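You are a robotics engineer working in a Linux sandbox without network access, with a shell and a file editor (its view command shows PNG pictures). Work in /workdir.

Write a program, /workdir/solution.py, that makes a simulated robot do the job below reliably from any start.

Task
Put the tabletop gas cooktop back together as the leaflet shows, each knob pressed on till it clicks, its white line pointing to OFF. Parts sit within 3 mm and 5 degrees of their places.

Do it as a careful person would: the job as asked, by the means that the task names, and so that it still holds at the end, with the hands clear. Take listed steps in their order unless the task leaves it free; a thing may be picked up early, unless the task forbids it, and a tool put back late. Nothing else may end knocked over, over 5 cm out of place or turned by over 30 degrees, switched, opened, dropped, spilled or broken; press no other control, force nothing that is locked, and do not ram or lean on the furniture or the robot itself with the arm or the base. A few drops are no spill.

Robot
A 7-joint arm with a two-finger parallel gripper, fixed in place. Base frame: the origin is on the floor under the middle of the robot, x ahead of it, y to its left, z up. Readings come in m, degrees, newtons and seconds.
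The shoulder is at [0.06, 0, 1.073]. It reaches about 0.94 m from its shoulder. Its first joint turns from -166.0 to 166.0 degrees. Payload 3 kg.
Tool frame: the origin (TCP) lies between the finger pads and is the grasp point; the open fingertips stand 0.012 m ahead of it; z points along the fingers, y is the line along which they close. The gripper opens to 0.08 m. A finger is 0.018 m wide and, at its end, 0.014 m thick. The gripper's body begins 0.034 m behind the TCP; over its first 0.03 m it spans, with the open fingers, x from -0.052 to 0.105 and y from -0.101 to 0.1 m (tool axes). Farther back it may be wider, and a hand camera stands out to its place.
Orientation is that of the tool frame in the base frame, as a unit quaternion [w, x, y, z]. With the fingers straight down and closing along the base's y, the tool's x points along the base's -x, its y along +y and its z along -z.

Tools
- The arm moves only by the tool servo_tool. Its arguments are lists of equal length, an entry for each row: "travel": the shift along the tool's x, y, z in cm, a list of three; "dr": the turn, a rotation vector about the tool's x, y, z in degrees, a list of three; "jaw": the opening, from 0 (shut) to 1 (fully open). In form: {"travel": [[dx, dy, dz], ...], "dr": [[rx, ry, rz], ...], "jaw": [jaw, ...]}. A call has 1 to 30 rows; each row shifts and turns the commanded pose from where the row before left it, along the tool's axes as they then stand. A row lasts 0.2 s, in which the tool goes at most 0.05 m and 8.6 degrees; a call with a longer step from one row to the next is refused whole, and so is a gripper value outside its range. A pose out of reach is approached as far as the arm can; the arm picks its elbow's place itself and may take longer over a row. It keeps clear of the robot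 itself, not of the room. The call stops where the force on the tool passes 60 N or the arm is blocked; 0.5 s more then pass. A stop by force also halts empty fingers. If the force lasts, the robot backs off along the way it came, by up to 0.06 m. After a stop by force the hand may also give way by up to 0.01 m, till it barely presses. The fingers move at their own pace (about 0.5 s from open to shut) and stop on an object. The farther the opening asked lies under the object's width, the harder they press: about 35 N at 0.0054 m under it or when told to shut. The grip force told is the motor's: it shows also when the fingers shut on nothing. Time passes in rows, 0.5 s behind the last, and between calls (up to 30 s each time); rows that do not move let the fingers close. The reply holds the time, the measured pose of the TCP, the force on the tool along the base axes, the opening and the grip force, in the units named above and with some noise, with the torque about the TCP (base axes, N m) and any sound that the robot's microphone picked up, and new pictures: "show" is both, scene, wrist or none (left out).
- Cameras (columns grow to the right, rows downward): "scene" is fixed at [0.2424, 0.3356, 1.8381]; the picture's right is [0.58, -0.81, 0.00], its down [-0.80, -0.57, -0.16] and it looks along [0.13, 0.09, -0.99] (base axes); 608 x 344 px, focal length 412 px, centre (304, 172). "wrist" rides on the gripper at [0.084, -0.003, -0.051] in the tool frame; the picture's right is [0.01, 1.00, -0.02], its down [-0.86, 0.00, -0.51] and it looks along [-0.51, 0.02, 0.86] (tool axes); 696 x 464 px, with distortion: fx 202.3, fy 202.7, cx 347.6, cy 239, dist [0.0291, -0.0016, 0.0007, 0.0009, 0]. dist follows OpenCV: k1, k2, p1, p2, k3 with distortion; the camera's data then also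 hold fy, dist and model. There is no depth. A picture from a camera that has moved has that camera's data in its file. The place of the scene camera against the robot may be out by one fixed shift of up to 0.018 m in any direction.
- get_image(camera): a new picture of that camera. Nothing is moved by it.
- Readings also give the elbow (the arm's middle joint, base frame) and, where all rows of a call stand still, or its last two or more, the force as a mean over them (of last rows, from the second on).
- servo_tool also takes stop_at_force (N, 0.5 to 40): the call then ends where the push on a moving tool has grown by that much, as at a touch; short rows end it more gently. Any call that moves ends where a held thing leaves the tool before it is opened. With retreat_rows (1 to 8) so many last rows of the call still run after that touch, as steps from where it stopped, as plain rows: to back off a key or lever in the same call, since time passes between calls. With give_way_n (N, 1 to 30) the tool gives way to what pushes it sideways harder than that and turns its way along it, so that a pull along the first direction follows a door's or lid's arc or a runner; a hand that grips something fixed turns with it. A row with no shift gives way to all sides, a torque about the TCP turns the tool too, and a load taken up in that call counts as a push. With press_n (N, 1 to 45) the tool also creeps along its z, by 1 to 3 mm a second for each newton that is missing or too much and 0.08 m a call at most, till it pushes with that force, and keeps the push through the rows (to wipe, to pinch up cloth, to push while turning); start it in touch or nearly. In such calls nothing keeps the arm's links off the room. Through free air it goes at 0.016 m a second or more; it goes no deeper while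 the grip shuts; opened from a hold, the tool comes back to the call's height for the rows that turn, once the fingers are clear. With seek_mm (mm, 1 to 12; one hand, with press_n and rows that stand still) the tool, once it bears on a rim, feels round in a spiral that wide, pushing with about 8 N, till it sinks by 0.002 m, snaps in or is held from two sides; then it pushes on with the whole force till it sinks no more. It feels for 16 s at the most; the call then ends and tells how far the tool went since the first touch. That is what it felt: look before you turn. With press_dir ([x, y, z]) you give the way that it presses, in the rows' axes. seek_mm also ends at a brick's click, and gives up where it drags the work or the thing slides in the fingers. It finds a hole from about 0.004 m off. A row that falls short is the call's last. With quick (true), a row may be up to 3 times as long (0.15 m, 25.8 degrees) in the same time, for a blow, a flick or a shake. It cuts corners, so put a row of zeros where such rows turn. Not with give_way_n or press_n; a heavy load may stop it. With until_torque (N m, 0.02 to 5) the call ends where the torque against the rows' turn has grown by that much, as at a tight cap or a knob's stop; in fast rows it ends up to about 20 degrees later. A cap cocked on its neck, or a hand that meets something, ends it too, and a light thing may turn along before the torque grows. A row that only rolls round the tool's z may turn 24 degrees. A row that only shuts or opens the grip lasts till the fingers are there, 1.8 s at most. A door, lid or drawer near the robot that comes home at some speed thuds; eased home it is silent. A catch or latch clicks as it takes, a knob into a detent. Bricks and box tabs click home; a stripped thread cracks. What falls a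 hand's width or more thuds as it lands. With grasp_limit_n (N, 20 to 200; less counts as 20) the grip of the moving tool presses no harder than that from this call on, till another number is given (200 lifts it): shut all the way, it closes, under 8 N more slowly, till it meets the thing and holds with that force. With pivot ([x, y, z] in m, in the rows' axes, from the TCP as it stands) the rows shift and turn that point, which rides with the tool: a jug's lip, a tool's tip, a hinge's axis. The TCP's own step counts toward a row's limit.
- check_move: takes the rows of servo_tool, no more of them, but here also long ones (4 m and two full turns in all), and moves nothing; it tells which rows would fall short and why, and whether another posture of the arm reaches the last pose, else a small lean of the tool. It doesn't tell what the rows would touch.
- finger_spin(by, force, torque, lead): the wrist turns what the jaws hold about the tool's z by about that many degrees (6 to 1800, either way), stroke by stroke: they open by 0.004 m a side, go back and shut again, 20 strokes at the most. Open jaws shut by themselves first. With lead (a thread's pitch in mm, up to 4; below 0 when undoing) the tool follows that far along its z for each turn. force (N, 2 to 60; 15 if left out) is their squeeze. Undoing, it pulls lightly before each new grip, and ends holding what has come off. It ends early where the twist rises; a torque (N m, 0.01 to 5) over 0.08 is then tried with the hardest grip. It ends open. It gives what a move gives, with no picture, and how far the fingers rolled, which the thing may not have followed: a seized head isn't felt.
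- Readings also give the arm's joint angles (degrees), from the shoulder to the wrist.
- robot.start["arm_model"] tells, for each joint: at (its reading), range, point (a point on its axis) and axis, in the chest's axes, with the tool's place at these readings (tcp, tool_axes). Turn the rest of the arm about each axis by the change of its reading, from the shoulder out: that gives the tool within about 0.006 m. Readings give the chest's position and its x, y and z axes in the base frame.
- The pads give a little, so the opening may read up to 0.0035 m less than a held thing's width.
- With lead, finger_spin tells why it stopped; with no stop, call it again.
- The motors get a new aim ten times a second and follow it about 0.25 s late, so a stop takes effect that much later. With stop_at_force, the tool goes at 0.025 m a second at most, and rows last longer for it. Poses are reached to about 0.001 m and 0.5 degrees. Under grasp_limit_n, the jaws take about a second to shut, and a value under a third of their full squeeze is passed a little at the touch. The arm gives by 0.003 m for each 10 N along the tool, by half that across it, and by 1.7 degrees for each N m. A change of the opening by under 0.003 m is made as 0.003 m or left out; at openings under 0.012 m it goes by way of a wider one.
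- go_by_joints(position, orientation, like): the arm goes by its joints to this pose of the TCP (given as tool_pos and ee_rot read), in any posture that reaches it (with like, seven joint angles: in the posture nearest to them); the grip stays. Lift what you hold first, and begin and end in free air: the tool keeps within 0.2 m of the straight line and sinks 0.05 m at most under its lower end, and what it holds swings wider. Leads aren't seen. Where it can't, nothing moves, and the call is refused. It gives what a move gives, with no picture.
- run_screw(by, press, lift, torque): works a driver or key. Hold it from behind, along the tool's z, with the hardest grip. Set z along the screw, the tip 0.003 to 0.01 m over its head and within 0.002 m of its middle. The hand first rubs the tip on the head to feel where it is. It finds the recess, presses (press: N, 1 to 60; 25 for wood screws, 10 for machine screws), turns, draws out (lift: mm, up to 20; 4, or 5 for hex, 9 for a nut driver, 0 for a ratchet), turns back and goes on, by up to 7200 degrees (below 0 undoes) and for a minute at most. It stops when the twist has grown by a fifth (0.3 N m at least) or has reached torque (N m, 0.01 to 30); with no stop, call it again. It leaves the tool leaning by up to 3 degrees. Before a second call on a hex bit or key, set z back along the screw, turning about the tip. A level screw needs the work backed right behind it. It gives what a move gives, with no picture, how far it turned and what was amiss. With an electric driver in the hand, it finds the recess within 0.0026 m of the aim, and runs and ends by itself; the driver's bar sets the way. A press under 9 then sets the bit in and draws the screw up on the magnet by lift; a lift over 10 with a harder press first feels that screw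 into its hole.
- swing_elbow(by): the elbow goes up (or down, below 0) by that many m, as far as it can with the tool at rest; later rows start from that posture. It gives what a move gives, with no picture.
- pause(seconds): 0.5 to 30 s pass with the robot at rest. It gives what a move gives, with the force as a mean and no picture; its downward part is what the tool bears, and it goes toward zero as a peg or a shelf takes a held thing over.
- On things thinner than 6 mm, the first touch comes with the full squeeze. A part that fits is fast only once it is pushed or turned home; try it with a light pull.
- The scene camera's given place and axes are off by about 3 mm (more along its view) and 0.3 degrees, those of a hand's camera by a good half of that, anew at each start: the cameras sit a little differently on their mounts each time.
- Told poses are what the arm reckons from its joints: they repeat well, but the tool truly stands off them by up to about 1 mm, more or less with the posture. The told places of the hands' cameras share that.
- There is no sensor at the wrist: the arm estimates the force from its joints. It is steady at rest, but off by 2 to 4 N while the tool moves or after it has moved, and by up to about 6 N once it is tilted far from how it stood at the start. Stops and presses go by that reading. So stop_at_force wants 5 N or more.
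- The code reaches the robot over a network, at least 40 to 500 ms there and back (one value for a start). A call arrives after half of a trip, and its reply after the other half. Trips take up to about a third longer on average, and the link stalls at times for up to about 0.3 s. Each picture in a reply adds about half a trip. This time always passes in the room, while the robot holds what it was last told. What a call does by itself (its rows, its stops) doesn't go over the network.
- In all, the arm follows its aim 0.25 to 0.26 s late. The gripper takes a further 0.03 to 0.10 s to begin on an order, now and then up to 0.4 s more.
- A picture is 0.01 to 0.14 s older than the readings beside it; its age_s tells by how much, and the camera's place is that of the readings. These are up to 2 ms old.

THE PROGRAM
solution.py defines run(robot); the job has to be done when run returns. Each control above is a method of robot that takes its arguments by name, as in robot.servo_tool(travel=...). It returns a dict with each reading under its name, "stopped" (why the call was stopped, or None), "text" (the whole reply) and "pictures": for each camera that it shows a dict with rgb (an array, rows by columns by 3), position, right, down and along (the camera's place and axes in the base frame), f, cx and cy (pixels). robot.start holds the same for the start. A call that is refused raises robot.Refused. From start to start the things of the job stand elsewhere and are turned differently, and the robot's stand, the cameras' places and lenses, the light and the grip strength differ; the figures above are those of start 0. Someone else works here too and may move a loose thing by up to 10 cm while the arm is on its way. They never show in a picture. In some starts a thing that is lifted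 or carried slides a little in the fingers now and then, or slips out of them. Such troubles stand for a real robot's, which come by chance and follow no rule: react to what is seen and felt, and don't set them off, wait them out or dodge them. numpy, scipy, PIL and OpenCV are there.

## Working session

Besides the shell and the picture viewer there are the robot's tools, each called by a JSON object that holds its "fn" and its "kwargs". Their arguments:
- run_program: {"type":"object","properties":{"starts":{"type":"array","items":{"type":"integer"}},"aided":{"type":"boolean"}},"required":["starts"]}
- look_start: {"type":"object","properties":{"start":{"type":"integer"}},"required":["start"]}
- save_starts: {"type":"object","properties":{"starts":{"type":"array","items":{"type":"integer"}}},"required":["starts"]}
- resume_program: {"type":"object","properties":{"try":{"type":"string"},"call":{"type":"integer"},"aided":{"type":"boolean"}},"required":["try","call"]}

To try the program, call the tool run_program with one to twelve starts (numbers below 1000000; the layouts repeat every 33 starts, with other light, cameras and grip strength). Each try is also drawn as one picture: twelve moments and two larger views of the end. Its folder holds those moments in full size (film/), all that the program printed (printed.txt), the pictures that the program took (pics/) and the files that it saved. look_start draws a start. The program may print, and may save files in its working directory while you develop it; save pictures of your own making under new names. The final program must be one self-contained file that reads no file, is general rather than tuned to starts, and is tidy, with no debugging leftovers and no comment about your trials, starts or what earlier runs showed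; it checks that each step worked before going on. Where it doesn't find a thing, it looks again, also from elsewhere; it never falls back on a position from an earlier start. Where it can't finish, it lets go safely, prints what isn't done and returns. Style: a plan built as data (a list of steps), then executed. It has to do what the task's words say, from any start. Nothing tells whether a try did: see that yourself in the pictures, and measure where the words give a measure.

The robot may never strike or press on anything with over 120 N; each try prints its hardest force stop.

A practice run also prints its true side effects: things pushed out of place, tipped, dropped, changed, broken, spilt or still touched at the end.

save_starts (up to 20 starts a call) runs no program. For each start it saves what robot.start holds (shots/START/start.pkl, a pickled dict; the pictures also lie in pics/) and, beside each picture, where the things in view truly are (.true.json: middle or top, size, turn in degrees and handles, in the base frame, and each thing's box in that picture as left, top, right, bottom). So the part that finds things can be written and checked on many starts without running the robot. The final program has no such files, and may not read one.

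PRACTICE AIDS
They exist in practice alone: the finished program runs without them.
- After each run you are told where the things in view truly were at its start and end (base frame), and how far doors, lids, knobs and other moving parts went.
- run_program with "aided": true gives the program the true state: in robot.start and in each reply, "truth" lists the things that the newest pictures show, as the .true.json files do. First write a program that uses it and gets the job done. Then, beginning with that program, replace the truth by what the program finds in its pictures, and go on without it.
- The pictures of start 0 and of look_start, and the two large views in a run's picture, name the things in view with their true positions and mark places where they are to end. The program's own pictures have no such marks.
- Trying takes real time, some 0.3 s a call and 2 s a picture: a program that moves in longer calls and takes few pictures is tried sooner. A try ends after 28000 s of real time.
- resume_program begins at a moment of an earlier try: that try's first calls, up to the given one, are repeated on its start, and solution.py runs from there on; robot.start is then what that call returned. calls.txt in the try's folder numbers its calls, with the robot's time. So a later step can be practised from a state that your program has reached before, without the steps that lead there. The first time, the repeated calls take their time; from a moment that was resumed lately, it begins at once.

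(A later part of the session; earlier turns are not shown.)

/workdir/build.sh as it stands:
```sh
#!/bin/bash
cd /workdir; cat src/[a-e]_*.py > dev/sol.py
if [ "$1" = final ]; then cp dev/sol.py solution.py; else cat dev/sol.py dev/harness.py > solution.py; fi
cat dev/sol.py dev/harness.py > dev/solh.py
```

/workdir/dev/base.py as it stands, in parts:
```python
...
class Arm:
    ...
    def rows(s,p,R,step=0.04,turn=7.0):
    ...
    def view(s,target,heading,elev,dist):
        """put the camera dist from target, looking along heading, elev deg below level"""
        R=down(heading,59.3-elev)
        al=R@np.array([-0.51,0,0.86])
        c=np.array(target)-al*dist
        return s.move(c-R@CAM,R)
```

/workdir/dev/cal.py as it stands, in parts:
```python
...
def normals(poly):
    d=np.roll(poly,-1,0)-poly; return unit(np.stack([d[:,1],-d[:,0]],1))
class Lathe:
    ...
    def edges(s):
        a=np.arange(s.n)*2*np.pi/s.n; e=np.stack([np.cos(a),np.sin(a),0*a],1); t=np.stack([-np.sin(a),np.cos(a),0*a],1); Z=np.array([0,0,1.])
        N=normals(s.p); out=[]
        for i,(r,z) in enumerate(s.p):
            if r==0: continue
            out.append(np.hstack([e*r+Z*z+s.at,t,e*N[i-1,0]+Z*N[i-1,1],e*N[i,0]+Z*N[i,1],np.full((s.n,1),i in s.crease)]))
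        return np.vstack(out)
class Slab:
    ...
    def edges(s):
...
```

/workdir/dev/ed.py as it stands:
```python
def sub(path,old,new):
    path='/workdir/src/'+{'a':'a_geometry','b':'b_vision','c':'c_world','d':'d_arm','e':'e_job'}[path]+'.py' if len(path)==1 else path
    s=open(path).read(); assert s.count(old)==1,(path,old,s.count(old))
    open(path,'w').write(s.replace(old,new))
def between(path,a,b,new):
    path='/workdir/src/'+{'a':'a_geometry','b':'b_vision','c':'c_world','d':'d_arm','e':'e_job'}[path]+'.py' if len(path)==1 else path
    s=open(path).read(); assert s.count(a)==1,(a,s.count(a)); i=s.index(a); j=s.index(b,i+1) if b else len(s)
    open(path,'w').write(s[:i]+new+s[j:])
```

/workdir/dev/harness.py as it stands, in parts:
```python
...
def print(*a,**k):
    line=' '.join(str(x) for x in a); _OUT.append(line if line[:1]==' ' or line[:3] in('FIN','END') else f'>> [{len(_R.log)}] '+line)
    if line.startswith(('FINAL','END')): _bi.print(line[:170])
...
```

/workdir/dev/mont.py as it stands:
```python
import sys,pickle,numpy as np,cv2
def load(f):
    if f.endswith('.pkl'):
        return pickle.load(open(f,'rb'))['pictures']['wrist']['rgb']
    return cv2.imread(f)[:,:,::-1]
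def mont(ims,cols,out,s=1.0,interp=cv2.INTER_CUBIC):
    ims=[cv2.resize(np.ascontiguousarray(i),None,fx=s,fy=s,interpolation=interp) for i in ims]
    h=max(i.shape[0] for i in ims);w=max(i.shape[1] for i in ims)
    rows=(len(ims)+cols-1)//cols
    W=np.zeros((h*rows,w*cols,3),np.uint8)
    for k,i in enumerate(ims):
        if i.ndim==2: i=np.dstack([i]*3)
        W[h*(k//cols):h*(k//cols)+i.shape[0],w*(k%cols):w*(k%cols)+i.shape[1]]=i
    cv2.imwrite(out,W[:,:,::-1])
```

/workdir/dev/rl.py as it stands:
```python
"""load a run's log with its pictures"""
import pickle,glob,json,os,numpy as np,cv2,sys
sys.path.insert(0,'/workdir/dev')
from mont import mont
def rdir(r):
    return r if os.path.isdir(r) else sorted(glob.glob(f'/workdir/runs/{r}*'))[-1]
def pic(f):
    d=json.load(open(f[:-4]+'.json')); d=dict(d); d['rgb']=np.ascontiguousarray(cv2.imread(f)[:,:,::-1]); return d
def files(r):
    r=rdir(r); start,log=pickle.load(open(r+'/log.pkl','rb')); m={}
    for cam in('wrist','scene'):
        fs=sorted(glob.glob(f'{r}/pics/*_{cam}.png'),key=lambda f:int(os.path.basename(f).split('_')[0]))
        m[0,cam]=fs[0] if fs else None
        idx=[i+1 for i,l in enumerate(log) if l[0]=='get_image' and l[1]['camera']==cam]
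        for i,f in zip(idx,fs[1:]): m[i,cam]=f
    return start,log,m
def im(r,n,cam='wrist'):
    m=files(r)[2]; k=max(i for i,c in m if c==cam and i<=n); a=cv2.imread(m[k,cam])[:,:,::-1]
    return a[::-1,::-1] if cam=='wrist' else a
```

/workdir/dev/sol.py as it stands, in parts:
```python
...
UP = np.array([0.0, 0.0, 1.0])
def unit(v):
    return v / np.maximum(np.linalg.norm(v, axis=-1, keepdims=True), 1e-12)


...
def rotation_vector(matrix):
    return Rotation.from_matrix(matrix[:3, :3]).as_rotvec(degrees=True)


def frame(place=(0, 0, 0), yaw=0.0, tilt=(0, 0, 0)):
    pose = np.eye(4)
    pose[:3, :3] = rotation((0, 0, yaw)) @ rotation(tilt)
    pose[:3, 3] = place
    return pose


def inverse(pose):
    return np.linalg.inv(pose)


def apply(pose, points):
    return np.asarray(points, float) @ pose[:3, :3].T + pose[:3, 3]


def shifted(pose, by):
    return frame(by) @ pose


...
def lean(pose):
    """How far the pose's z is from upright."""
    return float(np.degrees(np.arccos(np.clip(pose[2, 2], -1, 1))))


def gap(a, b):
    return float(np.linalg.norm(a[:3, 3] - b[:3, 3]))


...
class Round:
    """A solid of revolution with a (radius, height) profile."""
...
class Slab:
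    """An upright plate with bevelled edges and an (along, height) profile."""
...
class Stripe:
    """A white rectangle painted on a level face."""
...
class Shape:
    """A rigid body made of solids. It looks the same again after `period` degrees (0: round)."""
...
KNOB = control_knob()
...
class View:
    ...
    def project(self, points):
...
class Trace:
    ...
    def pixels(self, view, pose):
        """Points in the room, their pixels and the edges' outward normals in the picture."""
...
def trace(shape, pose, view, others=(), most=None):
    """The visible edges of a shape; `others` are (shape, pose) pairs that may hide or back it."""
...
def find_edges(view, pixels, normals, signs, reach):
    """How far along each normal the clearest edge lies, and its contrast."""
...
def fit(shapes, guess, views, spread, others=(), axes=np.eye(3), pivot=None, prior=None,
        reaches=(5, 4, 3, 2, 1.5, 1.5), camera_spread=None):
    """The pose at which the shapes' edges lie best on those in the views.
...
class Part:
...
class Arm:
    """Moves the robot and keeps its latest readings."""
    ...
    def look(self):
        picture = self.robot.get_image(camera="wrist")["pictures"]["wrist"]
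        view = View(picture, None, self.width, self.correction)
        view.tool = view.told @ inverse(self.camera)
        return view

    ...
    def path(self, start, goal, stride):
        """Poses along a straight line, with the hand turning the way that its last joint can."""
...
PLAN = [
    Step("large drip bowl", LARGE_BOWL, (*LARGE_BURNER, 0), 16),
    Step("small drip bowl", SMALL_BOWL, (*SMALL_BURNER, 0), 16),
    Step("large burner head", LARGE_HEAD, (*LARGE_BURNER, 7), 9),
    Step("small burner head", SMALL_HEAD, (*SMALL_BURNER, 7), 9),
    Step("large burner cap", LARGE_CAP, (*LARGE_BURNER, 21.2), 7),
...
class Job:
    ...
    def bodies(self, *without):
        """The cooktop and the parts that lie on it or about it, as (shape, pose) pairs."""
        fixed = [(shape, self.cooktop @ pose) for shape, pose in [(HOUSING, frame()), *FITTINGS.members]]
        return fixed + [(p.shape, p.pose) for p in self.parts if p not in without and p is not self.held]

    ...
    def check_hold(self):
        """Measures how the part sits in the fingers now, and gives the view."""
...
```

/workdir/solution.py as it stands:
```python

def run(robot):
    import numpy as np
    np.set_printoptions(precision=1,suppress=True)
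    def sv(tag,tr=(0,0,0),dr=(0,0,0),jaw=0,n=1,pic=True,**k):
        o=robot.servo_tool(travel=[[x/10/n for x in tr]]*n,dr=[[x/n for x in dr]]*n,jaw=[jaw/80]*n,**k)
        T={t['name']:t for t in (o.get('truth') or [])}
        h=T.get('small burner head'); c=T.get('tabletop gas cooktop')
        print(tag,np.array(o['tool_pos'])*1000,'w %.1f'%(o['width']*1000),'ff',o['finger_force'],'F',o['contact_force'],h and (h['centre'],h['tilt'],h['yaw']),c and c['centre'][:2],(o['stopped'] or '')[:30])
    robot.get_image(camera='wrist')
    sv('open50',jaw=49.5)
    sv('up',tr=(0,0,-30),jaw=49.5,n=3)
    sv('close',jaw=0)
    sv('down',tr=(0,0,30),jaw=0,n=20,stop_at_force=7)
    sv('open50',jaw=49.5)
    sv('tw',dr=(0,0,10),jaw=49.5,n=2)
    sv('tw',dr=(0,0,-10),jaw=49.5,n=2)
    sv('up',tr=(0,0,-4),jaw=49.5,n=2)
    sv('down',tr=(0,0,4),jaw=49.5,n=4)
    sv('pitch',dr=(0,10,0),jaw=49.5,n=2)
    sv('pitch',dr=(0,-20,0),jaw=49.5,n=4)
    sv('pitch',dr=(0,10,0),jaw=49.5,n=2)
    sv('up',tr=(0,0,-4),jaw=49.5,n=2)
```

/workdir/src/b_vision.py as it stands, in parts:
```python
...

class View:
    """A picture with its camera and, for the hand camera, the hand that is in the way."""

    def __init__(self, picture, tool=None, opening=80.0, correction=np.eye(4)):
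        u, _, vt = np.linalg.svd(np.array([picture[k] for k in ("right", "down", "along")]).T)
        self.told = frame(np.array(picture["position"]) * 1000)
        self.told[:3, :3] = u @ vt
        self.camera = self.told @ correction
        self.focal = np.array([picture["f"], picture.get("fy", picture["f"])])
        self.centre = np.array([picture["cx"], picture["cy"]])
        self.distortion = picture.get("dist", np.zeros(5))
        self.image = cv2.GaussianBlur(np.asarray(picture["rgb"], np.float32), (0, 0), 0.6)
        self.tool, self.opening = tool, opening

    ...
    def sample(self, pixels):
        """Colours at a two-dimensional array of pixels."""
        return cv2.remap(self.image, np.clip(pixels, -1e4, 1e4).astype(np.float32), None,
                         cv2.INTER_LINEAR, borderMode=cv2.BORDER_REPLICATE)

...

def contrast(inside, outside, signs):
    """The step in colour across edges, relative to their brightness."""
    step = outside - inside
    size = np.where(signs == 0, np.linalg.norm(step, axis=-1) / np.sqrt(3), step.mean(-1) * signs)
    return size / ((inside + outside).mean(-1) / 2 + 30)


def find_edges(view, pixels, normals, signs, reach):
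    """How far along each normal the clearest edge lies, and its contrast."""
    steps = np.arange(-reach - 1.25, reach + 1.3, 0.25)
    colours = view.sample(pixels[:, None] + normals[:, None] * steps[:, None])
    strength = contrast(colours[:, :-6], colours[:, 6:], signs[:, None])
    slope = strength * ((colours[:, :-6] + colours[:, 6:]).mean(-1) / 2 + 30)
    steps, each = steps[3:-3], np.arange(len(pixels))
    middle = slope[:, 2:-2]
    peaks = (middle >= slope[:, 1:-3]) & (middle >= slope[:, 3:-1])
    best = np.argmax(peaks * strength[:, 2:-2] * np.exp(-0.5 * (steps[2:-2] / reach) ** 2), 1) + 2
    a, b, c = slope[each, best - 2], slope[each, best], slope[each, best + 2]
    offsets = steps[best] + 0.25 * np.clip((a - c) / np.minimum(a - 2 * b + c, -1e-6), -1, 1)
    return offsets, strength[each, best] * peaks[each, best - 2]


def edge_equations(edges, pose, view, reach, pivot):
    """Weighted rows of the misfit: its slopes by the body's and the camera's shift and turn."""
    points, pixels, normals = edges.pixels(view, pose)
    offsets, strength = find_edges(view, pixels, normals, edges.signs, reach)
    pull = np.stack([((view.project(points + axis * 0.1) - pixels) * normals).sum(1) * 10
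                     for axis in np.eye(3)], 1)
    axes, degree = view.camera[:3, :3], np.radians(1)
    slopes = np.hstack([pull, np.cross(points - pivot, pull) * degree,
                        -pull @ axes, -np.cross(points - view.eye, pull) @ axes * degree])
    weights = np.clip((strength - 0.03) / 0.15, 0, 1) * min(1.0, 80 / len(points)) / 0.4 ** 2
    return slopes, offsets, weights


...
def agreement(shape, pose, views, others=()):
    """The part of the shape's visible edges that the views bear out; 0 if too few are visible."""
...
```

```bash
cd /workdir && ./build.sh && cat > dev/cs.py <<'E'
"""recorded looks as cases"""
import sys,pickle,glob,importlib; sys.path.insert(0,'/workdir/dev')
from rl import *
import sol as S
from sol import *
np.set_printoptions(precision=2,suppress=True,linewidth=200)
def shape_of(n): return KNOB if 'knob' in n else next(s.shape for s in PLAN if s.name==n)
def name_of(shape): return 'cooktop knob' if shape is KNOB else next(s.name for s in PLAN if s.shape is shape)
class Fake:
    Refused=RuntimeError
    def __init__(s,f): s.f=f
    def get_image(s,camera): return {'pictures':{'wrist':pic(s.f)}}
def cases(pattern):
    out=[]
    for r in sorted(sum([glob.glob('/workdir/runs/'+p) for p in pattern.split()],[])):
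        if not os.path.exists(r+'/cases.pkl'): continue
        m=files(r)[2]; C=pickle.load(open(r+'/cases.pkl','rb'))
        cal=next((c['cooktop'] for c in C if 'survey' in c['stack']),None)
        for c in C: c['run']=os.path.basename(r); c['file']=m[c['call'],'wrist']; c['cal']=cal; out.append(c)
    return out
def job(c,cal=False):
    j=Job.__new__(Job); a=j.arm=Arm.__new__(Arm)
    a.robot=Fake(c['file']); a.reading=c['reading']; a.camera=c['camera']; a.correction=c['correction']; a.opening=a.width
    j.cooktop=c['cal'] if cal else c['cooktop']; j.parts=[]; j.held=None; j.in_hand=c['in_hand']; j.as_taken=c['as_taken']; j.grip=c['grip']
    for n,pose,fitted,held in c['parts']:
        p=Part(shape_of(n),pose,1,fitted and next(s for s in PLAN if s.name==fitted)); j.parts.append(p)
        if held: j.held=p
    return j
def true_pose(c,shape,near):
    T=[t for t in c['truth'] or [] if t['name']==name_of(shape)]
    if not T: return None,None
    t=min(T,key=lambda t:np.linalg.norm(np.array(t['centre'])*1000-near[:3,3]))
    return frame(np.array(t['centre'])*1000-shape.middle,t['yaw']),t['tilt']
def draw(view,raw,items,others=(),pad=14,size=420):
    P=[]
    for shape,pose,col in items:
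        t=trace(shape,pose,view,others); P.append((t.pixels(view,pose)[1],col))
    allp=view.project(apply(items[0][1],items[0][0].edges[:,:3])); lo=allp.min(0)-pad; hi=allp.max(0)+pad; cen=(lo+hi)/2; s=size/(hi-lo).max()
    M=np.array([[s,0,size/2-cen[0]*s],[0,s,size/2-cen[1]*s]])
    im=cv2.warpAffine((255*(raw/255.)**0.7).astype(np.uint8),M,(size,size),flags=cv2.INTER_CUBIC)
    for px,col in P:
        for p in px: cv2.circle(im,tuple(np.round((p@M[:,:2].T+M[:,2])*16).astype(int)),16,col,-1,cv2.LINE_AA,4)
    return im[::-1,::-1]
E
cat > dev/b1.py <<'E'
from cs import *
import collections
R=collections.defaultdict(list)
for c in cases(sys.argv[1]):
    if c['cal'] is None or 'calibrate' in c['stack']: continue
    j=job(c,True); v=j.arm.look()
    for p in j.parts:
        if p is j.held: continue
        tp,tilt=true_pose(c,p.shape,p.pose)
        if tp is None or tilt>0 or gap(tp,p.pose)>5 or gap(tp,v.camera)>300: continue
        oth=j.bodies(p)+([(j.held.shape,v.tool@j.in_hand)] if j.held else [])
        l=inverse(j.cooktop)@tp; on=l[2,3]>-10
        lev=next(s.seat[2] for s in PLAN if s.shape is p.shape) if on else -50
        if abs(l[2,3]-lev)>2.5: continue
        tp=shifted(tp,UP*(lev-l[2,3]))
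        if trace(p.shape,tp,v,j.bodies(p)[:1]+oth[-1:]*bool(j.held)).share<(0.55 if on else 0.85): continue
        f=fit([p.shape],tp,[v],(3,3,.001,.001,.001,3),oth)
        t=trace(p.shape,f,v,oth); pts,px,n=t.pixels(v,f); off,st=find_edges(v,px,n,t.signs,2)
        ok=(st>0.2)&(t.signs>=0)
        if ok.sum()<15: continue
        A=np.c_[n[ok],np.ones(ok.sum())]; w=np.ones(ok.sum())
        for _ in range(5):
            x=np.linalg.lstsq(A*w[:,None],off[ok]*w,rcond=None)[0]; w=1/(1+((off[ok]-A@x)/0.5)**2)
        R[name_of(p.shape),on].append((c['run'],gap(tp,v.camera),x[2],np.median(abs(off[ok]-A@x))))
for k in sorted(R):
    r=R[k]; s=''
    for run in sorted(set(x[0] for x in r)):
        a=np.array([x[1:] for x in r if x[0]==run]); s+=f" | {run[9:]:>3}"
        for lo,hi in((0,170),(170,300)):
            m=(a[:,0]>lo)&(a[:,0]<hi); s+=f" {np.median(a[m,1]):5.2f}" if m.any() else '     -'
    print(f"{k[0]:18} {'plate' if k[1] else 'board'} mad {np.median([x[3] for x in r]):.2f}",s)
E
cd dev && time python b1.py '012*'
```

```text
cooktop knob       board mad 0.12  |   1     - -0.37 |  10     - -0.16 |  11 -0.30 -0.21 |   4 -0.39 -0.30
cooktop knob       plate mad 0.16  |  11  0.03  0.10 |   4 -0.34 -0.25
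large burner cap   board mad 0.14  |  10  0.37     - |  11  0.15 -0.01 |   4 -0.06  0.20
large burner cap   plate mad 0.15  |  11     - -0.11 |   4 -0.00  0.12
large burner head  board mad 0.17  |  10  0.01  0.13 |  11 -0.03  0.07 |   4  0.08  0.18
large burner head  plate mad 0.22  |  10     -  0.11 |  11  0.15 -0.05 |   4  0.22  0.06
large drip bowl    board mad 0.20  |   1     - -0.59 |  10 -0.13 -0.33 |  11  0.03 -0.47 |   4     - -0.50
large drip bowl    plate mad 0.11  |   1     - -0.93 |  10     - -0.41 |  11     - -0.44 |   4     - -0.50
large pan support  board mad 0.29  |   1     - -0.59 |  11     - -0.20 |   4     - -0.34
large pan support  plate mad 0.15  |  11     - -0.25 |   4     - -0.28
small burner cap   board mad 0.10  |  10     -  0.42 |  11  0.24 -0.02 |   4 -0.11 -0.16
small burner cap   plate mad 0.13  |  11 -0.03  0.08 |   4 -0.28 -0.06
small burner head  board mad 0.19  |  10  0.14  0.05 |  11  0.09  0.04 |   4  0.10  0.17
small burner head  plate mad 0.18  |  11  0.19  0.09 |   4  0.29  0.15
small drip bowl    board mad 0.17  |   1 -0.15 -1.02 |  10  0.12 -0.35 |  11     - -0.32 |   4 -0.20 -0.45
small drip bowl    plate mad 0.09  |   1     - -0.98 |  10 -0.31 -0.42 |  11     - -0.52 |   4 -0.90 -0.80
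small pan support  board mad 0.17  |  10     - -0.29 |  11     - -0.05 |   4     - -0.37
small pan support  plate mad 0.10  |  11     - -0.15 |   4     - -0.38
real	0m8.912s
user	0m8.762s
sys	0m0.139s
```

```bash
cd /workdir/dev && cat > b2.py <<'E'
from cs import *
import matplotlib
E
python - <<'E'
from cs import *
# mean edge profile of bowls on the plate, raw picture
for run in ('012_start1','012_start4','012_start10','012_start11'):
    C=[c for c in cases(run) if 'confirm' in c['stack']][:1]
    for c in C:
        j=job(c,True); v=j.arm.look(); p=next(p for p in j.parts if p.shape is LARGE_BOWL)
        f=fit([p.shape],p.pose,[v],LYING,j.bodies(p)); t=trace(p.shape,f,v,j.bodies(p)); pts,px,n=t.pixels(v,f)
        off,st=find_edges(v,px,n,t.signs,2)
        v.image=pic(c['file'])['rgb'].astype(np.float32)
        steps=np.arange(-4,4.1,1)
        col=v.sample(px[:,None]+n[:,None]*(steps[None,:,None]+off[:,None,None])).mean(-1)
        ok=(st>0.3)&(np.hypot(*t.rows[:,:2].T)>50)
        for lo,hi in((0,110),(110,190),(190,260)):
            m=ok&(col[:,-1]>lo)&(col[:,-1]<=hi)
            if m.sum()>2: print(run,m.sum(),col[m].mean(0).round(0),'off',off[m].mean().round(2))
E
```

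```text
012_start1 5 [ 2.  3.  7. 21. 45. 67. 81. 87. 88.] off -0.03
012_start1 66 [  2.   4.  11.  32.  69. 105. 127. 133. 134.] off -0.01
012_start4 51 [ 1.  2.  4. 17. 49. 82. 95. 96. 96.] off 0.01
012_start4 24 [  3.   7.  10.  25.  66. 108. 123. 124. 123.] off -0.01
012_start10 16 [  5.  13.  18.  20.  66. 112. 113. 100.  97.] off -0.47
012_start10 46 [  3.   5.   9.  26.  83. 142. 153. 151. 150.] off -0.1
012_start11 7 [ 5.  5.  6. 15. 43. 71. 81. 82. 82.] off 0.17
012_start11 65 [  4.   8.  12.  29.  75. 123. 137. 136. 135.] off 0.0
```

```bash
cd /workdir && python - <<'E'
import sys; sys.path.insert(0,'dev')
from ed import *
between('b','def find_edges(','def edge_equations(','''def find_edges(view, pixels, normals, signs, reach):
    """How far along each normal the clearest edge lies, and its contrast."""
    steps = np.arange(-reach - 1.25, reach + 1.3, 0.25)
    colours = view.sample(pixels[:, None] + normals[:, None] * steps[:, None])
    strength = contrast(colours[:, :-6], colours[:, 6:], signs[:, None])
    light = colours ** GAMMA
    slope = step_size(light[:, 6:] - light[:, :-6], signs[:, None])
    steps, each = steps[3:-3], np.arange(len(pixels))
    middle = slope[:, 2:-2]
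    peaks = (middle >= slope[:, 1:-3]) & (middle >= slope[:, 3:-1])
    best = np.argmax(peaks * strength[:, 2:-2] * np.exp(-0.5 * (steps[2:-2] / reach) ** 2), 1) + 2
    a, b, c = slope[each, best - 2], slope[each, best], slope[each, best + 2]
    offsets = steps[best] + 0.25 * np.clip((a - c) / np.minimum(a - 2 * b + c, -1e-6), -1, 1)
    return offsets, strength[each, best] * peaks[each, best - 2]


''')
between('b','def contrast(','def find_edges(','''def step_size(step, signs):
    return np.where(signs == 0, np.linalg.norm(step, axis=-1) / np.sqrt(3), step.mean(-1) * signs)


def contrast(inside, outside, signs):
    """The step in colour across edges, relative to their brightness."""
    return step_size(outside - inside, signs) / ((inside + outside).mean(-1) / 2 + 30)


''')
sub('b','''        self.image = cv2.GaussianBlur(np.asarray(picture["rgb"], np.float32), (0, 0), 0.6)
''','''        light = np.asarray(picture["rgb"], np.float32) ** GAMMA
        self.image = cv2.GaussianBlur(light, (0, 0), 0.6) ** (1 / GAMMA)
''')
sub('b','''class View:''','''GAMMA = 2.2     # an edge lies where the light, not the picture's value, changes fastest


class View:''')
E
./build.sh; cd dev; python b1.py '012*'
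```

```text
cooktop knob       board mad 0.12  |   1     -  0.09 |  10     -  0.12 |  11  0.12  0.20 |   4  0.01  0.06
cooktop knob       plate mad 0.16  |  11  0.37  0.38 |   4 -0.18  0.09
large burner cap   board mad 0.13  |  10  0.56     - |  11  0.45  0.36 |   4  0.28  0.42
large burner cap   plate mad 0.13  |  11     - -0.22 |   4 -0.36  0.09
large burner head  board mad 0.15  |  10 -0.03  0.05 |  11 -0.06 -0.05 |   4 -0.11 -0.05
large burner head  plate mad 0.16  |  10     - -0.13 |  11 -0.15 -0.12 |   4 -0.20  0.01
large drip bowl    board mad 0.20  |   1     -  0.03 |  10  0.32  0.08 |  11  0.38 -0.07 |   4     -  0.06
large drip bowl    plate mad 0.12  |   1     -  0.05 |  10     -  0.03 |  11     -  0.12 |   4     -  0.02
large pan support  board mad 0.29  |   1     -  0.09 |  11     -  0.21 |   4     -  0.16
large pan support  plate mad 0.15  |  11     -  0.08 |   4     -  0.32
small burner cap   board mad 0.13  |  10     -  0.65 |  11  0.54  0.37 |   4  0.27  0.29
small burner cap   plate mad 0.22  |  11 -0.16  0.06 |   4  0.15  0.17
small burner head  board mad 0.17  |  10 -0.04 -0.04 |  11 -0.14 -0.12 |   4 -0.10 -0.04
small burner head  plate mad 0.17  |  11 -0.17  0.02 |   4 -0.18  0.10
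small drip bowl    board mad 0.21  |   1  0.42 -0.21 |  10  0.46 -0.00 |  11     -  0.19 |   4  0.33  0.02
small drip bowl    plate mad 0.10  |   1     - -0.03 |  10  0.11  0.06 |  11     -  0.09 |   4 -0.29 -0.11
small pan support  board mad 0.20  |  10     -  0.06 |  11     -  0.35 |   4     -  0.06
small pan support  plate mad 0.12  |  11     -  0.21 |   4     -  0.00
```

```bash
cd /workdir/dev && cat > b3.py <<'E'
from cs import *
import collections
# residual per model ring, after a fit with the level fixed
R=collections.defaultdict(list)
for c in cases(sys.argv[1]):
    if c['cal'] is None or 'calibrate' in c['stack']: continue
    j=job(c,True); v=j.arm.look()
    for p in j.parts:
        if p.shape.kind not in sys.argv[2].split(): continue
        held=p is j.held
        if held:
            tp=v.tool@j.as_taken; oth=j.bodies()
            if 'pick' not in c['stack'] or (inverse(j.cooktop)@p.pose)[2,3]>-40 or lean(p.pose)>2: continue
        else:
            tp,tilt=true_pose(c,p.shape,p.pose)
            if tp is None or tilt>0 or gap(tp,p.pose)>5 or gap(tp,v.camera)>260: continue
            oth=j.bodies(p)+([(j.held.shape,v.tool@j.in_hand)] if j.held else [])
            l=inverse(j.cooktop)@tp; on=l[2,3]>-10
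            lev=next(s.seat[2] for s in PLAN if s.shape is p.shape) if on else -50
            if abs(l[2,3]-lev)>2.5 or on: continue
            tp=shifted(tp,UP*(lev-l[2,3]))
            if trace(p.shape,tp,v,oth).share<0.7: continue
        f=fit([p.shape],tp,[v],(3,3,.001,.001,.001,3),oth)
        t=trace(p.shape,f,v,oth); pts,px,n=t.pixels(v,f); off,st=find_edges(v,px,n,t.signs,2)
        d=np.linalg.norm(pts-v.eye,axis=1); way=unit(apply(inverse(f),v.eye)-t.rows[:,:3]); rad=unit(t.rows[:,:3]*(1,1,0))
        ang=np.degrees(np.arctan2((way*rad).sum(1),way[:,2]))
        for r,o,s,dd,a in zip(t.rows,off,st,d,ang):
            if abs(r[3:6]@unit(r[:3]*(1,1,0)))<1e-3 and abs(r[5])<1e-3:
                R[name_of(p.shape),round(np.hypot(*r[:2]),1),round(r[2],1)].append((a,o*dd/v.focal[0],s))
for k in sorted(R):
    a=np.array(R[k]); s=''
    if len(a)<60: continue
    for lo in range(-80,80,20):
        m=(a[:,0]>=lo)&(a[:,0]<lo+20); g=m&(a[:,2]>0.1)
        s+=f" {np.median(a[g,1]):5.2f}({g.sum()/m.sum():.1f})" if g.sum()>8 else ' '*11
    print(f"{k[0][:5]+k[0][-5:]:10} r{k[1]:5} z{k[2]:5} n{len(a):5}",s)
E
python b3.py '012*' 'bowl cap head knob support'
```

```text
cookt knob r 15.0 z 11.8 n  115             -0.62(0.6) -0.24(0.8)                                                       
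cookt knob r 16.4 z  9.2 n  145                         0.22(0.9)  0.15(1.0)                                            
cookt knob r 16.7 z  0.0 n   86                                                                     0.24(0.9)  0.04(0.5)
cookt knob r 17.2 z  0.5 n  416                                    0.12(0.9)  0.08(1.0)  0.03(1.0)  0.06(0.9)           
larger cap r 28.0 z 14.0 n  194   1.33(0.7)  0.75(0.9)                                                                  
larger cap r 29.0 z  6.0 n  439                                               0.08(1.0)  0.05(1.0)  0.01(0.8)           
larger cap r 29.0 z 13.2 n  376              0.59(1.0)  0.32(1.0)  0.12(1.0)                                            
large head r 12.0 z  0.0 n   75             -0.13(0.8)  0.05(0.5) -0.14(0.7)                                            
large head r 12.0 z 13.0 n  243  -0.00(0.8)  0.04(0.8) -0.14(1.0) -0.10(1.0) -0.10(0.9) -0.15(1.0) -0.15(0.9)           
large head r 22.0 z 18.5 n  387   0.11(0.4)  0.01(0.9)  0.01(0.7)  0.21(0.5)  0.18(0.9)  0.07(0.6)                      
large head r 23.5 z 20.0 n  451   0.06(0.9)  0.00(0.8) -0.08(0.7)  0.03(0.8) -0.08(0.9) -0.05(0.6) -0.00(0.6) -0.18(1.0)
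large head r 28.6 z  8.2 n  217                                               0.09(0.6)  0.05(0.9) -0.23(0.9)           
large head r 28.6 z 20.0 n  479   0.02(0.9)  0.00(0.9) -0.04(0.6)  0.09(0.9) -0.10(0.9) -0.04(0.6)  0.02(0.8)           
large bowl r 28.5 z  0.0 n  320  -0.20(1.0) -0.22(0.9)  0.25(1.0)  0.31(1.0)                                            
large bowl r 28.5 z  8.0 n  217                                               0.31(1.0)  0.20(1.0)  0.17(0.9)           
large bowl r 63.2 z 17.8 n  131   0.19(1.0)  0.18(0.8)                                                                  
large bowl r 64.0 z  0.5 n  336                                              -0.27(0.9)  0.09(1.0)                      
large bowl r 64.0 z 17.0 n  433             -0.04(1.0) -0.11(1.0)  0.04(0.9)                                            
largepport r 65.5 z  0.5 n  231             -0.59(1.0) -0.27(1.0)  0.09(1.0)                                            
largepport r 65.5 z 12.0 n  187                                               0.19(1.0)  0.21(1.0)                      
largepport r 66.0 z  0.0 n   88  -0.70(0.9) -0.49(1.0)                                                                  
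largepport r 71.5 z 13.0 n  100   0.53(1.0)  0.23(1.0)                                                                  
largepport r 72.5 z  0.5 n  184                                               0.22(1.0)  0.14(1.0)                      
largepport r 72.5 z 12.0 n  183              0.06(1.0)  0.07(1.0)  0.08(1.0)                                            
smallr cap r 13.4 z  0.0 n   79                                                                    -0.01(0.8) -0.18(1.0)
smallr cap r 21.0 z 14.0 n  251   1.31(0.9)  0.58(1.0)                                                                  
smallr cap r 22.0 z  6.0 n  668                                               0.08(1.0)  0.09(1.0)  0.03(0.9)  1.43(0.4)
smallr cap r 22.0 z 13.2 n  515              0.52(1.0)  0.29(1.0)  0.10(1.0)                                            
small head r  5.0 z 13.0 n  195              0.09(0.9) -0.21(1.0) -0.17(1.0) -0.17(1.0) -0.18(1.0) -0.15(1.0)           
small head r 15.0 z 18.5 n  457   0.04(0.5)  0.02(0.8)  0.05(0.8)  0.12(0.7)  0.24(0.8)  0.03(0.7)  0.02(0.5)           
small head r 16.5 z 20.0 n  555   0.10(0.9)  0.01(0.7) -0.04(0.7)  0.03(0.6) -0.05(1.0) -0.10(0.7) -0.07(0.6)           
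small head r 21.6 z  8.2 n  313                                               0.14(0.8) -0.08(0.9) -0.23(0.7)           
small head r 21.6 z 20.0 n  660   0.10(0.8) -0.05(0.8) -0.09(0.8)  0.02(0.9) -0.06(0.8) -0.05(0.7) -0.05(0.8)           
small bowl r 21.5 z  0.0 n  209             -0.34(0.7)  0.27(0.8)  0.34(0.9)                                            
small bowl r 21.5 z  8.0 n  153                                               0.36(1.0)  0.18(0.9)  0.27(0.8)           
small bowl r 53.2 z 17.8 n  151   0.33(0.8)  0.49(0.7)                                                                  
small bowl r 54.0 z  0.5 n  302                                              -0.06(0.9)  0.07(0.9)                      
small bowl r 54.0 z 17.0 n  324              0.03(1.0) -0.07(1.0)  0.06(0.9)                                            
smallpport r 55.5 z  0.5 n  213             -0.77(1.0) -0.36(1.0)  0.09(1.0)                                            
smallpport r 55.5 z 12.0 n  154                                               0.23(1.0)  0.17(1.0)                      
smallpport r 62.5 z  0.5 n  167                                               0.18(1.0)  0.24(1.0)                      
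smallpport r 62.5 z 12.0 n  199              0.09(1.0)  0.02(1.0)  0.06(1.0)                                            
```

```bash
cd /workdir/dev && python - <<'E'
from cs import *
ims=[]
for run in ('012_start11',):
  seen=set()
  for c in cases(run):
    j=job(c,True)
    if j.held and j.held.shape.kind in('cap','knob','support','bowl'):
        key=(j.held.shape.kind,'pick' in c['stack'])
        if 'place' in c['stack'] and (inverse(j.cooktop)@j.arm.pose@j.in_hand)[2,3]>(28 if key[0]!='cap' else 40): continue
        if key in seen: continue
        seen.add(key); v=j.check_hold()
        ims.append(draw(v,pic(c['file'])['rgb'],[(j.held.shape,v.tool@j.in_hand,(0,255,0))],j.bodies(),size=480,pad=25 if key[0]=='knob' else 8))
mont(ims[0::2]+ims[1::2],4,'/workdir/pics/m.png')
E
```

```text
(no output)
```

View /workdir/pics/m.png

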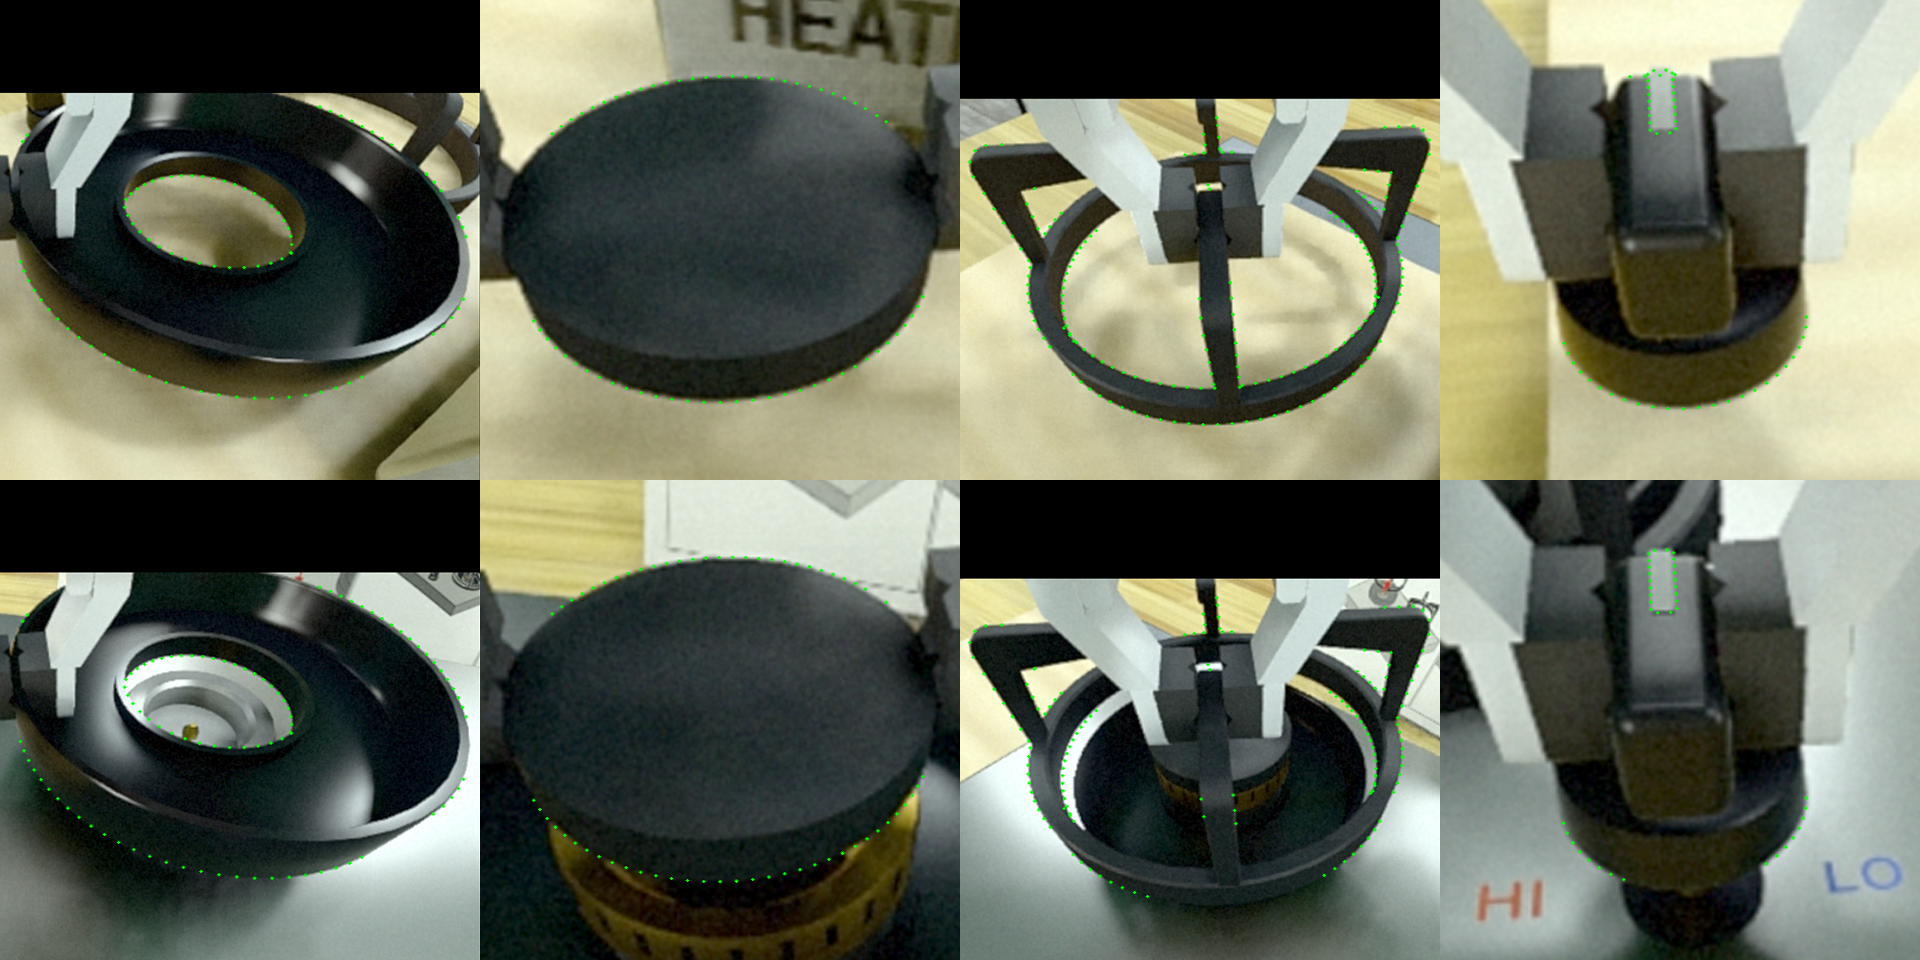

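```bash
cd /workdir/dev && cat > ba.py <<'E'
from cs import *
import collections
def m_bowl(p,L):
    o,h=(64,28.5) if L else (54,21.5); o+=p['o']; h+=p['h']; H=p['H']
    return Shape("bowl",[Round([(h+p['hc'],0),(o-p['bc'],0),(o,p['bc']),(o,H-p['tc']),(o-p['tc'],H),(o-3,H),(o-3,3),(h+3,3),(h+3,p['ch']),(h,p['ch']),(h,p['hc'])],spacing=4)])
def m_head(p,L):
    o=(28.6 if L else 21.6); H=p['H']
    return Shape("head",[Round([(o-p['hole'],0),(o-12,0),(o-12,p['lo']),(o+p['o'],p['lo']),(o+p['o'],H),(o-p['r1'],H),(o-p['r2'],p['z2']),(o-p['r2'],p['fl']),(o-p['hole'],p['fl'])],creases=(4,5,6,8),sign=0)],colour='brass')
def m_cap(p,L):
    o=(29 if L else 22)+p['o']
    return Shape("cap",[Round([(0,0),(o-p['f'],0),(o-p['f'],p['lo']),(o,p['lo']),(o,p['hi']),(o-p['c'],p['hi2']),(0,15.9)],spacing=2)],colour='dark')
def m_support(p,L):
    o,tip=(72.5,25.3) if L else (62.5,18.3); i=o-7+p['i']; o+=p['o']; tip+=p['tip']; h=p['h']; H=p['H']; po=o+p['po']
    ring=Round([(i+p['ic'],0),(o-p['oc'],0),(o,p['oc']),(o,h-p['tc']),(o-p['tc'],h),(i+p['tc'],h),(i,h-p['tc']),(i,p['ic'])],spacing=4)
    prong=[(i+p['pi'],11),(po,11),(po,H-p['pc']),(po-p['pc'],H),(tip+1,H),(tip,H-1),(tip,p['tz']),(o-p['kx'],p['kz'])]
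    return Shape("support",[ring]+[Slab(prong,p['th'],p['bev'],y,spacing=5) for y in(45,135,225,315)],period=90)
def m_knob(p,L):
    H=p['H'];l=p['l'];b=p['b']
    skirt=Round([(0,0),(p['r0']-p['c0'],0),(p['r0'],p['c0']),(p['r1'],p['z1']),(p['r2'],p['z2']),(0,p['z2'])],spacing=2)
    bar=Slab([(-l,8),(l,8),(l,H-b),(l-b,H),(b-l,H),(-l,H-b)],p['th'],b,90,spacing=2)
    return Shape("knob",[skirt,bar,Stripe((-p['sw'],p['sw']),(p['s0'],p['s1']),p['sz'])],period=360)
P=dict(bowl=dict(o=0,h=0,H=17.8,hc=.9,bc=.5,tc=.5,ch=8.2),
 head=dict(o=0,H=20,hole=16.6,lo=8.2,r1=5.1,r2=6.6,z2=18.5,fl=13),
 cap=dict(o=0,f=8.6,lo=6,hi=13.9,c=2,hi2=15),
 support=dict(o=0,i=0,tip=0,h=13,H=51.8,po=0,ic=1.3,oc=.4,tc=.6,pi=1.2,pc=3.5,tz=45.6,kx=8.8,kz=39.9,th=6.9,bev=.7),
 knob=dict(H=26.1,l=15.8,b=1.9,r0=17.2,c0=.5,r1=16.4,z1=9.2,r2=15,z2=11.3,th=13,sw=1.5,s0=2,s1=15,sz=26.3))
kind=sys.argv[2]; p=P[kind]; make=globals()['m_'+kind]
def build(p):
    out={}
    for L in(0,1):
        s=make(p,L); s.edges=np.c_[s.edges,np.arange(len(s.edges))]; out[L]=s
    return out
V=[]
for c in cases(sys.argv[1]):
    if c['cal'] is None or 'calibrate' in c['stack']: continue
    if c['run']=='012_start1' and c['call']>125 or c['run']=='012_start10' and c['call']>109: continue
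    j=job(c,True); v=None
    for q in j.parts:
        if q.shape.kind!=kind: continue
        v=v or j.arm.look(); held=q is j.held
        if held:
            tp=v.tool@j.as_taken; oth=j.bodies(); t2,tilt=true_pose(c,q.shape,tp)
            if t2 is None or tilt>0 or gap(t2,tp)>2.5 or (inverse(j.cooktop)@q.pose)[2,3]>-40: continue
            tp=shifted(tp,UP*(-50-(inverse(j.cooktop)@q.pose)[2,3]))
        else:
            tp,tilt=true_pose(c,q.shape,q.pose)
            if tp is None or tilt>0 or gap(tp,q.pose)>5 or gap(tp,v.camera)>230: continue
            oth=j.bodies(q)+([(j.held.shape,v.tool@j.in_hand)] if j.held else [])
            l=inverse(j.cooktop)@tp; on=l[2,3]>-10
            lev=next(s.seat[2] for s in PLAN if s.shape is q.shape) if on else -50
            if abs(l[2,3]-lev)>2.5 or on and kind not in('bowl','support'): continue
            tp=shifted(tp,UP*(lev-l[2,3]))
            if trace(q.shape,tp,v,oth).share<(0.3 if on else 0.7): continue
        v.image=v.image.astype(np.float32); V.append([int('large' in name_of(q.shape)),tp,tp,v,oth,held])
print(len(V),'views',sum(x[5] for x in V),'held'); keys=list(p); p0=dict(p)
SP=np.array((3,3,.35,.25,.25,3))
for it in range(5):
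    M=build(p); D=[build({**p,k:p[k]+1e-4}) for k in keys]; Hs=np.eye(len(keys))/0.5**2; g=-np.array([p[k]-p0[k] for k in keys])/0.5**2; res=[]
    for x in V:
        L,prior,pose,v,oth,held=x; s=M[L]
        pose=x[2]=fit([s],pose,[v],SP,oth,prior=prior,reaches=(3,2,1.5) if it==0 else (1.5,))
        t=trace(s,pose,v,oth)
        if len(t.rows)<10: continue
        cen=apply(pose,s.middle); A,r,w=edge_equations(t,pose,v,1.5,cen); A=A[:,:6]; w=w/(1+(r/0.4)**2)**2*0.2
        idx=t.rows[:,17].astype(int)
        J=np.stack([(((d[L].edges[idx,:3]-s.edges[idx,:3])/1e-4)@pose[:3,:3].T*A[:,:3]).sum(1) if len(d[L].edges)==len(s.edges) else 0*r for d in D],1)
        K=np.diag(1/SP**2); sofar=np.r_[cen-apply(prior,s.middle),rotation_vector(pose@inverse(prior))]
        N=np.linalg.inv(A.T*w@A+K); B=J.T*w@A
        Hs+=J.T*w@J-B@N@B.T; g+=J.T*w@r-B@N@(A.T*w@r-K@sofar); res+=list(r[w>0])
    d=np.linalg.solve(Hs,g)
    for k,x in zip(keys,d): p[k]=p[k]+x if k not in('hc','bc','tc','oc','c0','bev','ic') else max(0.05,p[k]+x)
    print(it,'mad %.3f'%np.median(np.abs(res)),end='; ')
sd=np.sqrt(np.diag(np.linalg.inv(Hs)))
print(); print(' '.join(f"{k}={p[k]:.2f}±{e:.2f}" for k,e in zip(keys,sd)))
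print('agree held %.2f rest %.2f'%tuple(np.mean([agreement(M[x[0]],x[2],[x[3]],x[4]) for x in V if x[5]==h]) for h in(True,False)))
E
for k in bowl head cap support knob; do echo $k; python ba.py '012*' $k; done
```

```text
bowl
110 views 21 held
0 mad 0.158; 1 mad 0.141; 2 mad 0.131; 3 mad 0.126; 4 mad 0.126; 
o=-0.15±0.04 h=-0.41±0.05 H=18.19±0.08 hc=1.05±0.12 bc=0.65±0.12 tc=0.81±0.11 ch=8.09±0.09
agree held 0.82 rest 0.83
head
37 views 19 held
0 mad 0.193; 1 mad 0.169; 2 mad 0.163; 3 mad 0.160; 4 mad 0.161; 
o=-0.04±0.04 H=20.06±0.08 hole=16.44±0.03 lo=8.35±0.11 r1=5.09±0.04 r2=6.68±0.04 z2=18.58±0.08 fl=13.03±0.09
agree held 0.88 rest 0.80
cap
35 views 7 held
0 mad 0.113; 1 mad 0.107; 2 mad 0.098; 3 mad 0.089; 4 mad 0.088; 
o=0.05±0.04 f=8.49±0.27 lo=5.81±0.17 hi=13.55±0.15 c=2.02±0.25 hi2=15.08±0.19
agree held 0.85 rest 0.93
support
25 views 12 held
0 mad 0.187; 1 mad 0.130; 2 mad 0.123; 3 mad 0.121; 4 mad 0.120; 
o=-0.01±0.10 i=-0.20±0.09 tip=-0.15±0.20 h=13.02±0.26 H=52.07±0.15 po=0.01±0.10 ic=1.63±0.20 oc=0.09±0.25 tc=0.84±0.28 pi=1.33±0.27 pc=3.60±0.18 tz=45.44±0.36 kx=8.84±0.21 kz=40.10±0.20 th=7.12±0.07 bev=0.68±0.16
agree held 0.97 rest 0.95
knob
21 views 10 held
0 mad 0.193; 1 mad 0.131; 2 mad 0.119; 3 mad 0.116; 4 mad 0.113; 
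H=26.20±0.19 l=15.79±0.15 b=1.89±0.22 r0=17.32±0.07 c0=0.40±0.26 r1=16.53±0.11 z1=9.27±0.28 r2=14.85±0.38 z2=11.15±0.40 th=12.84±0.13 sw=1.34±0.02 s0=1.92±0.14 s1=14.65±0.20 sz=26.63±0.18
agree held 0.92 rest 0.82
```

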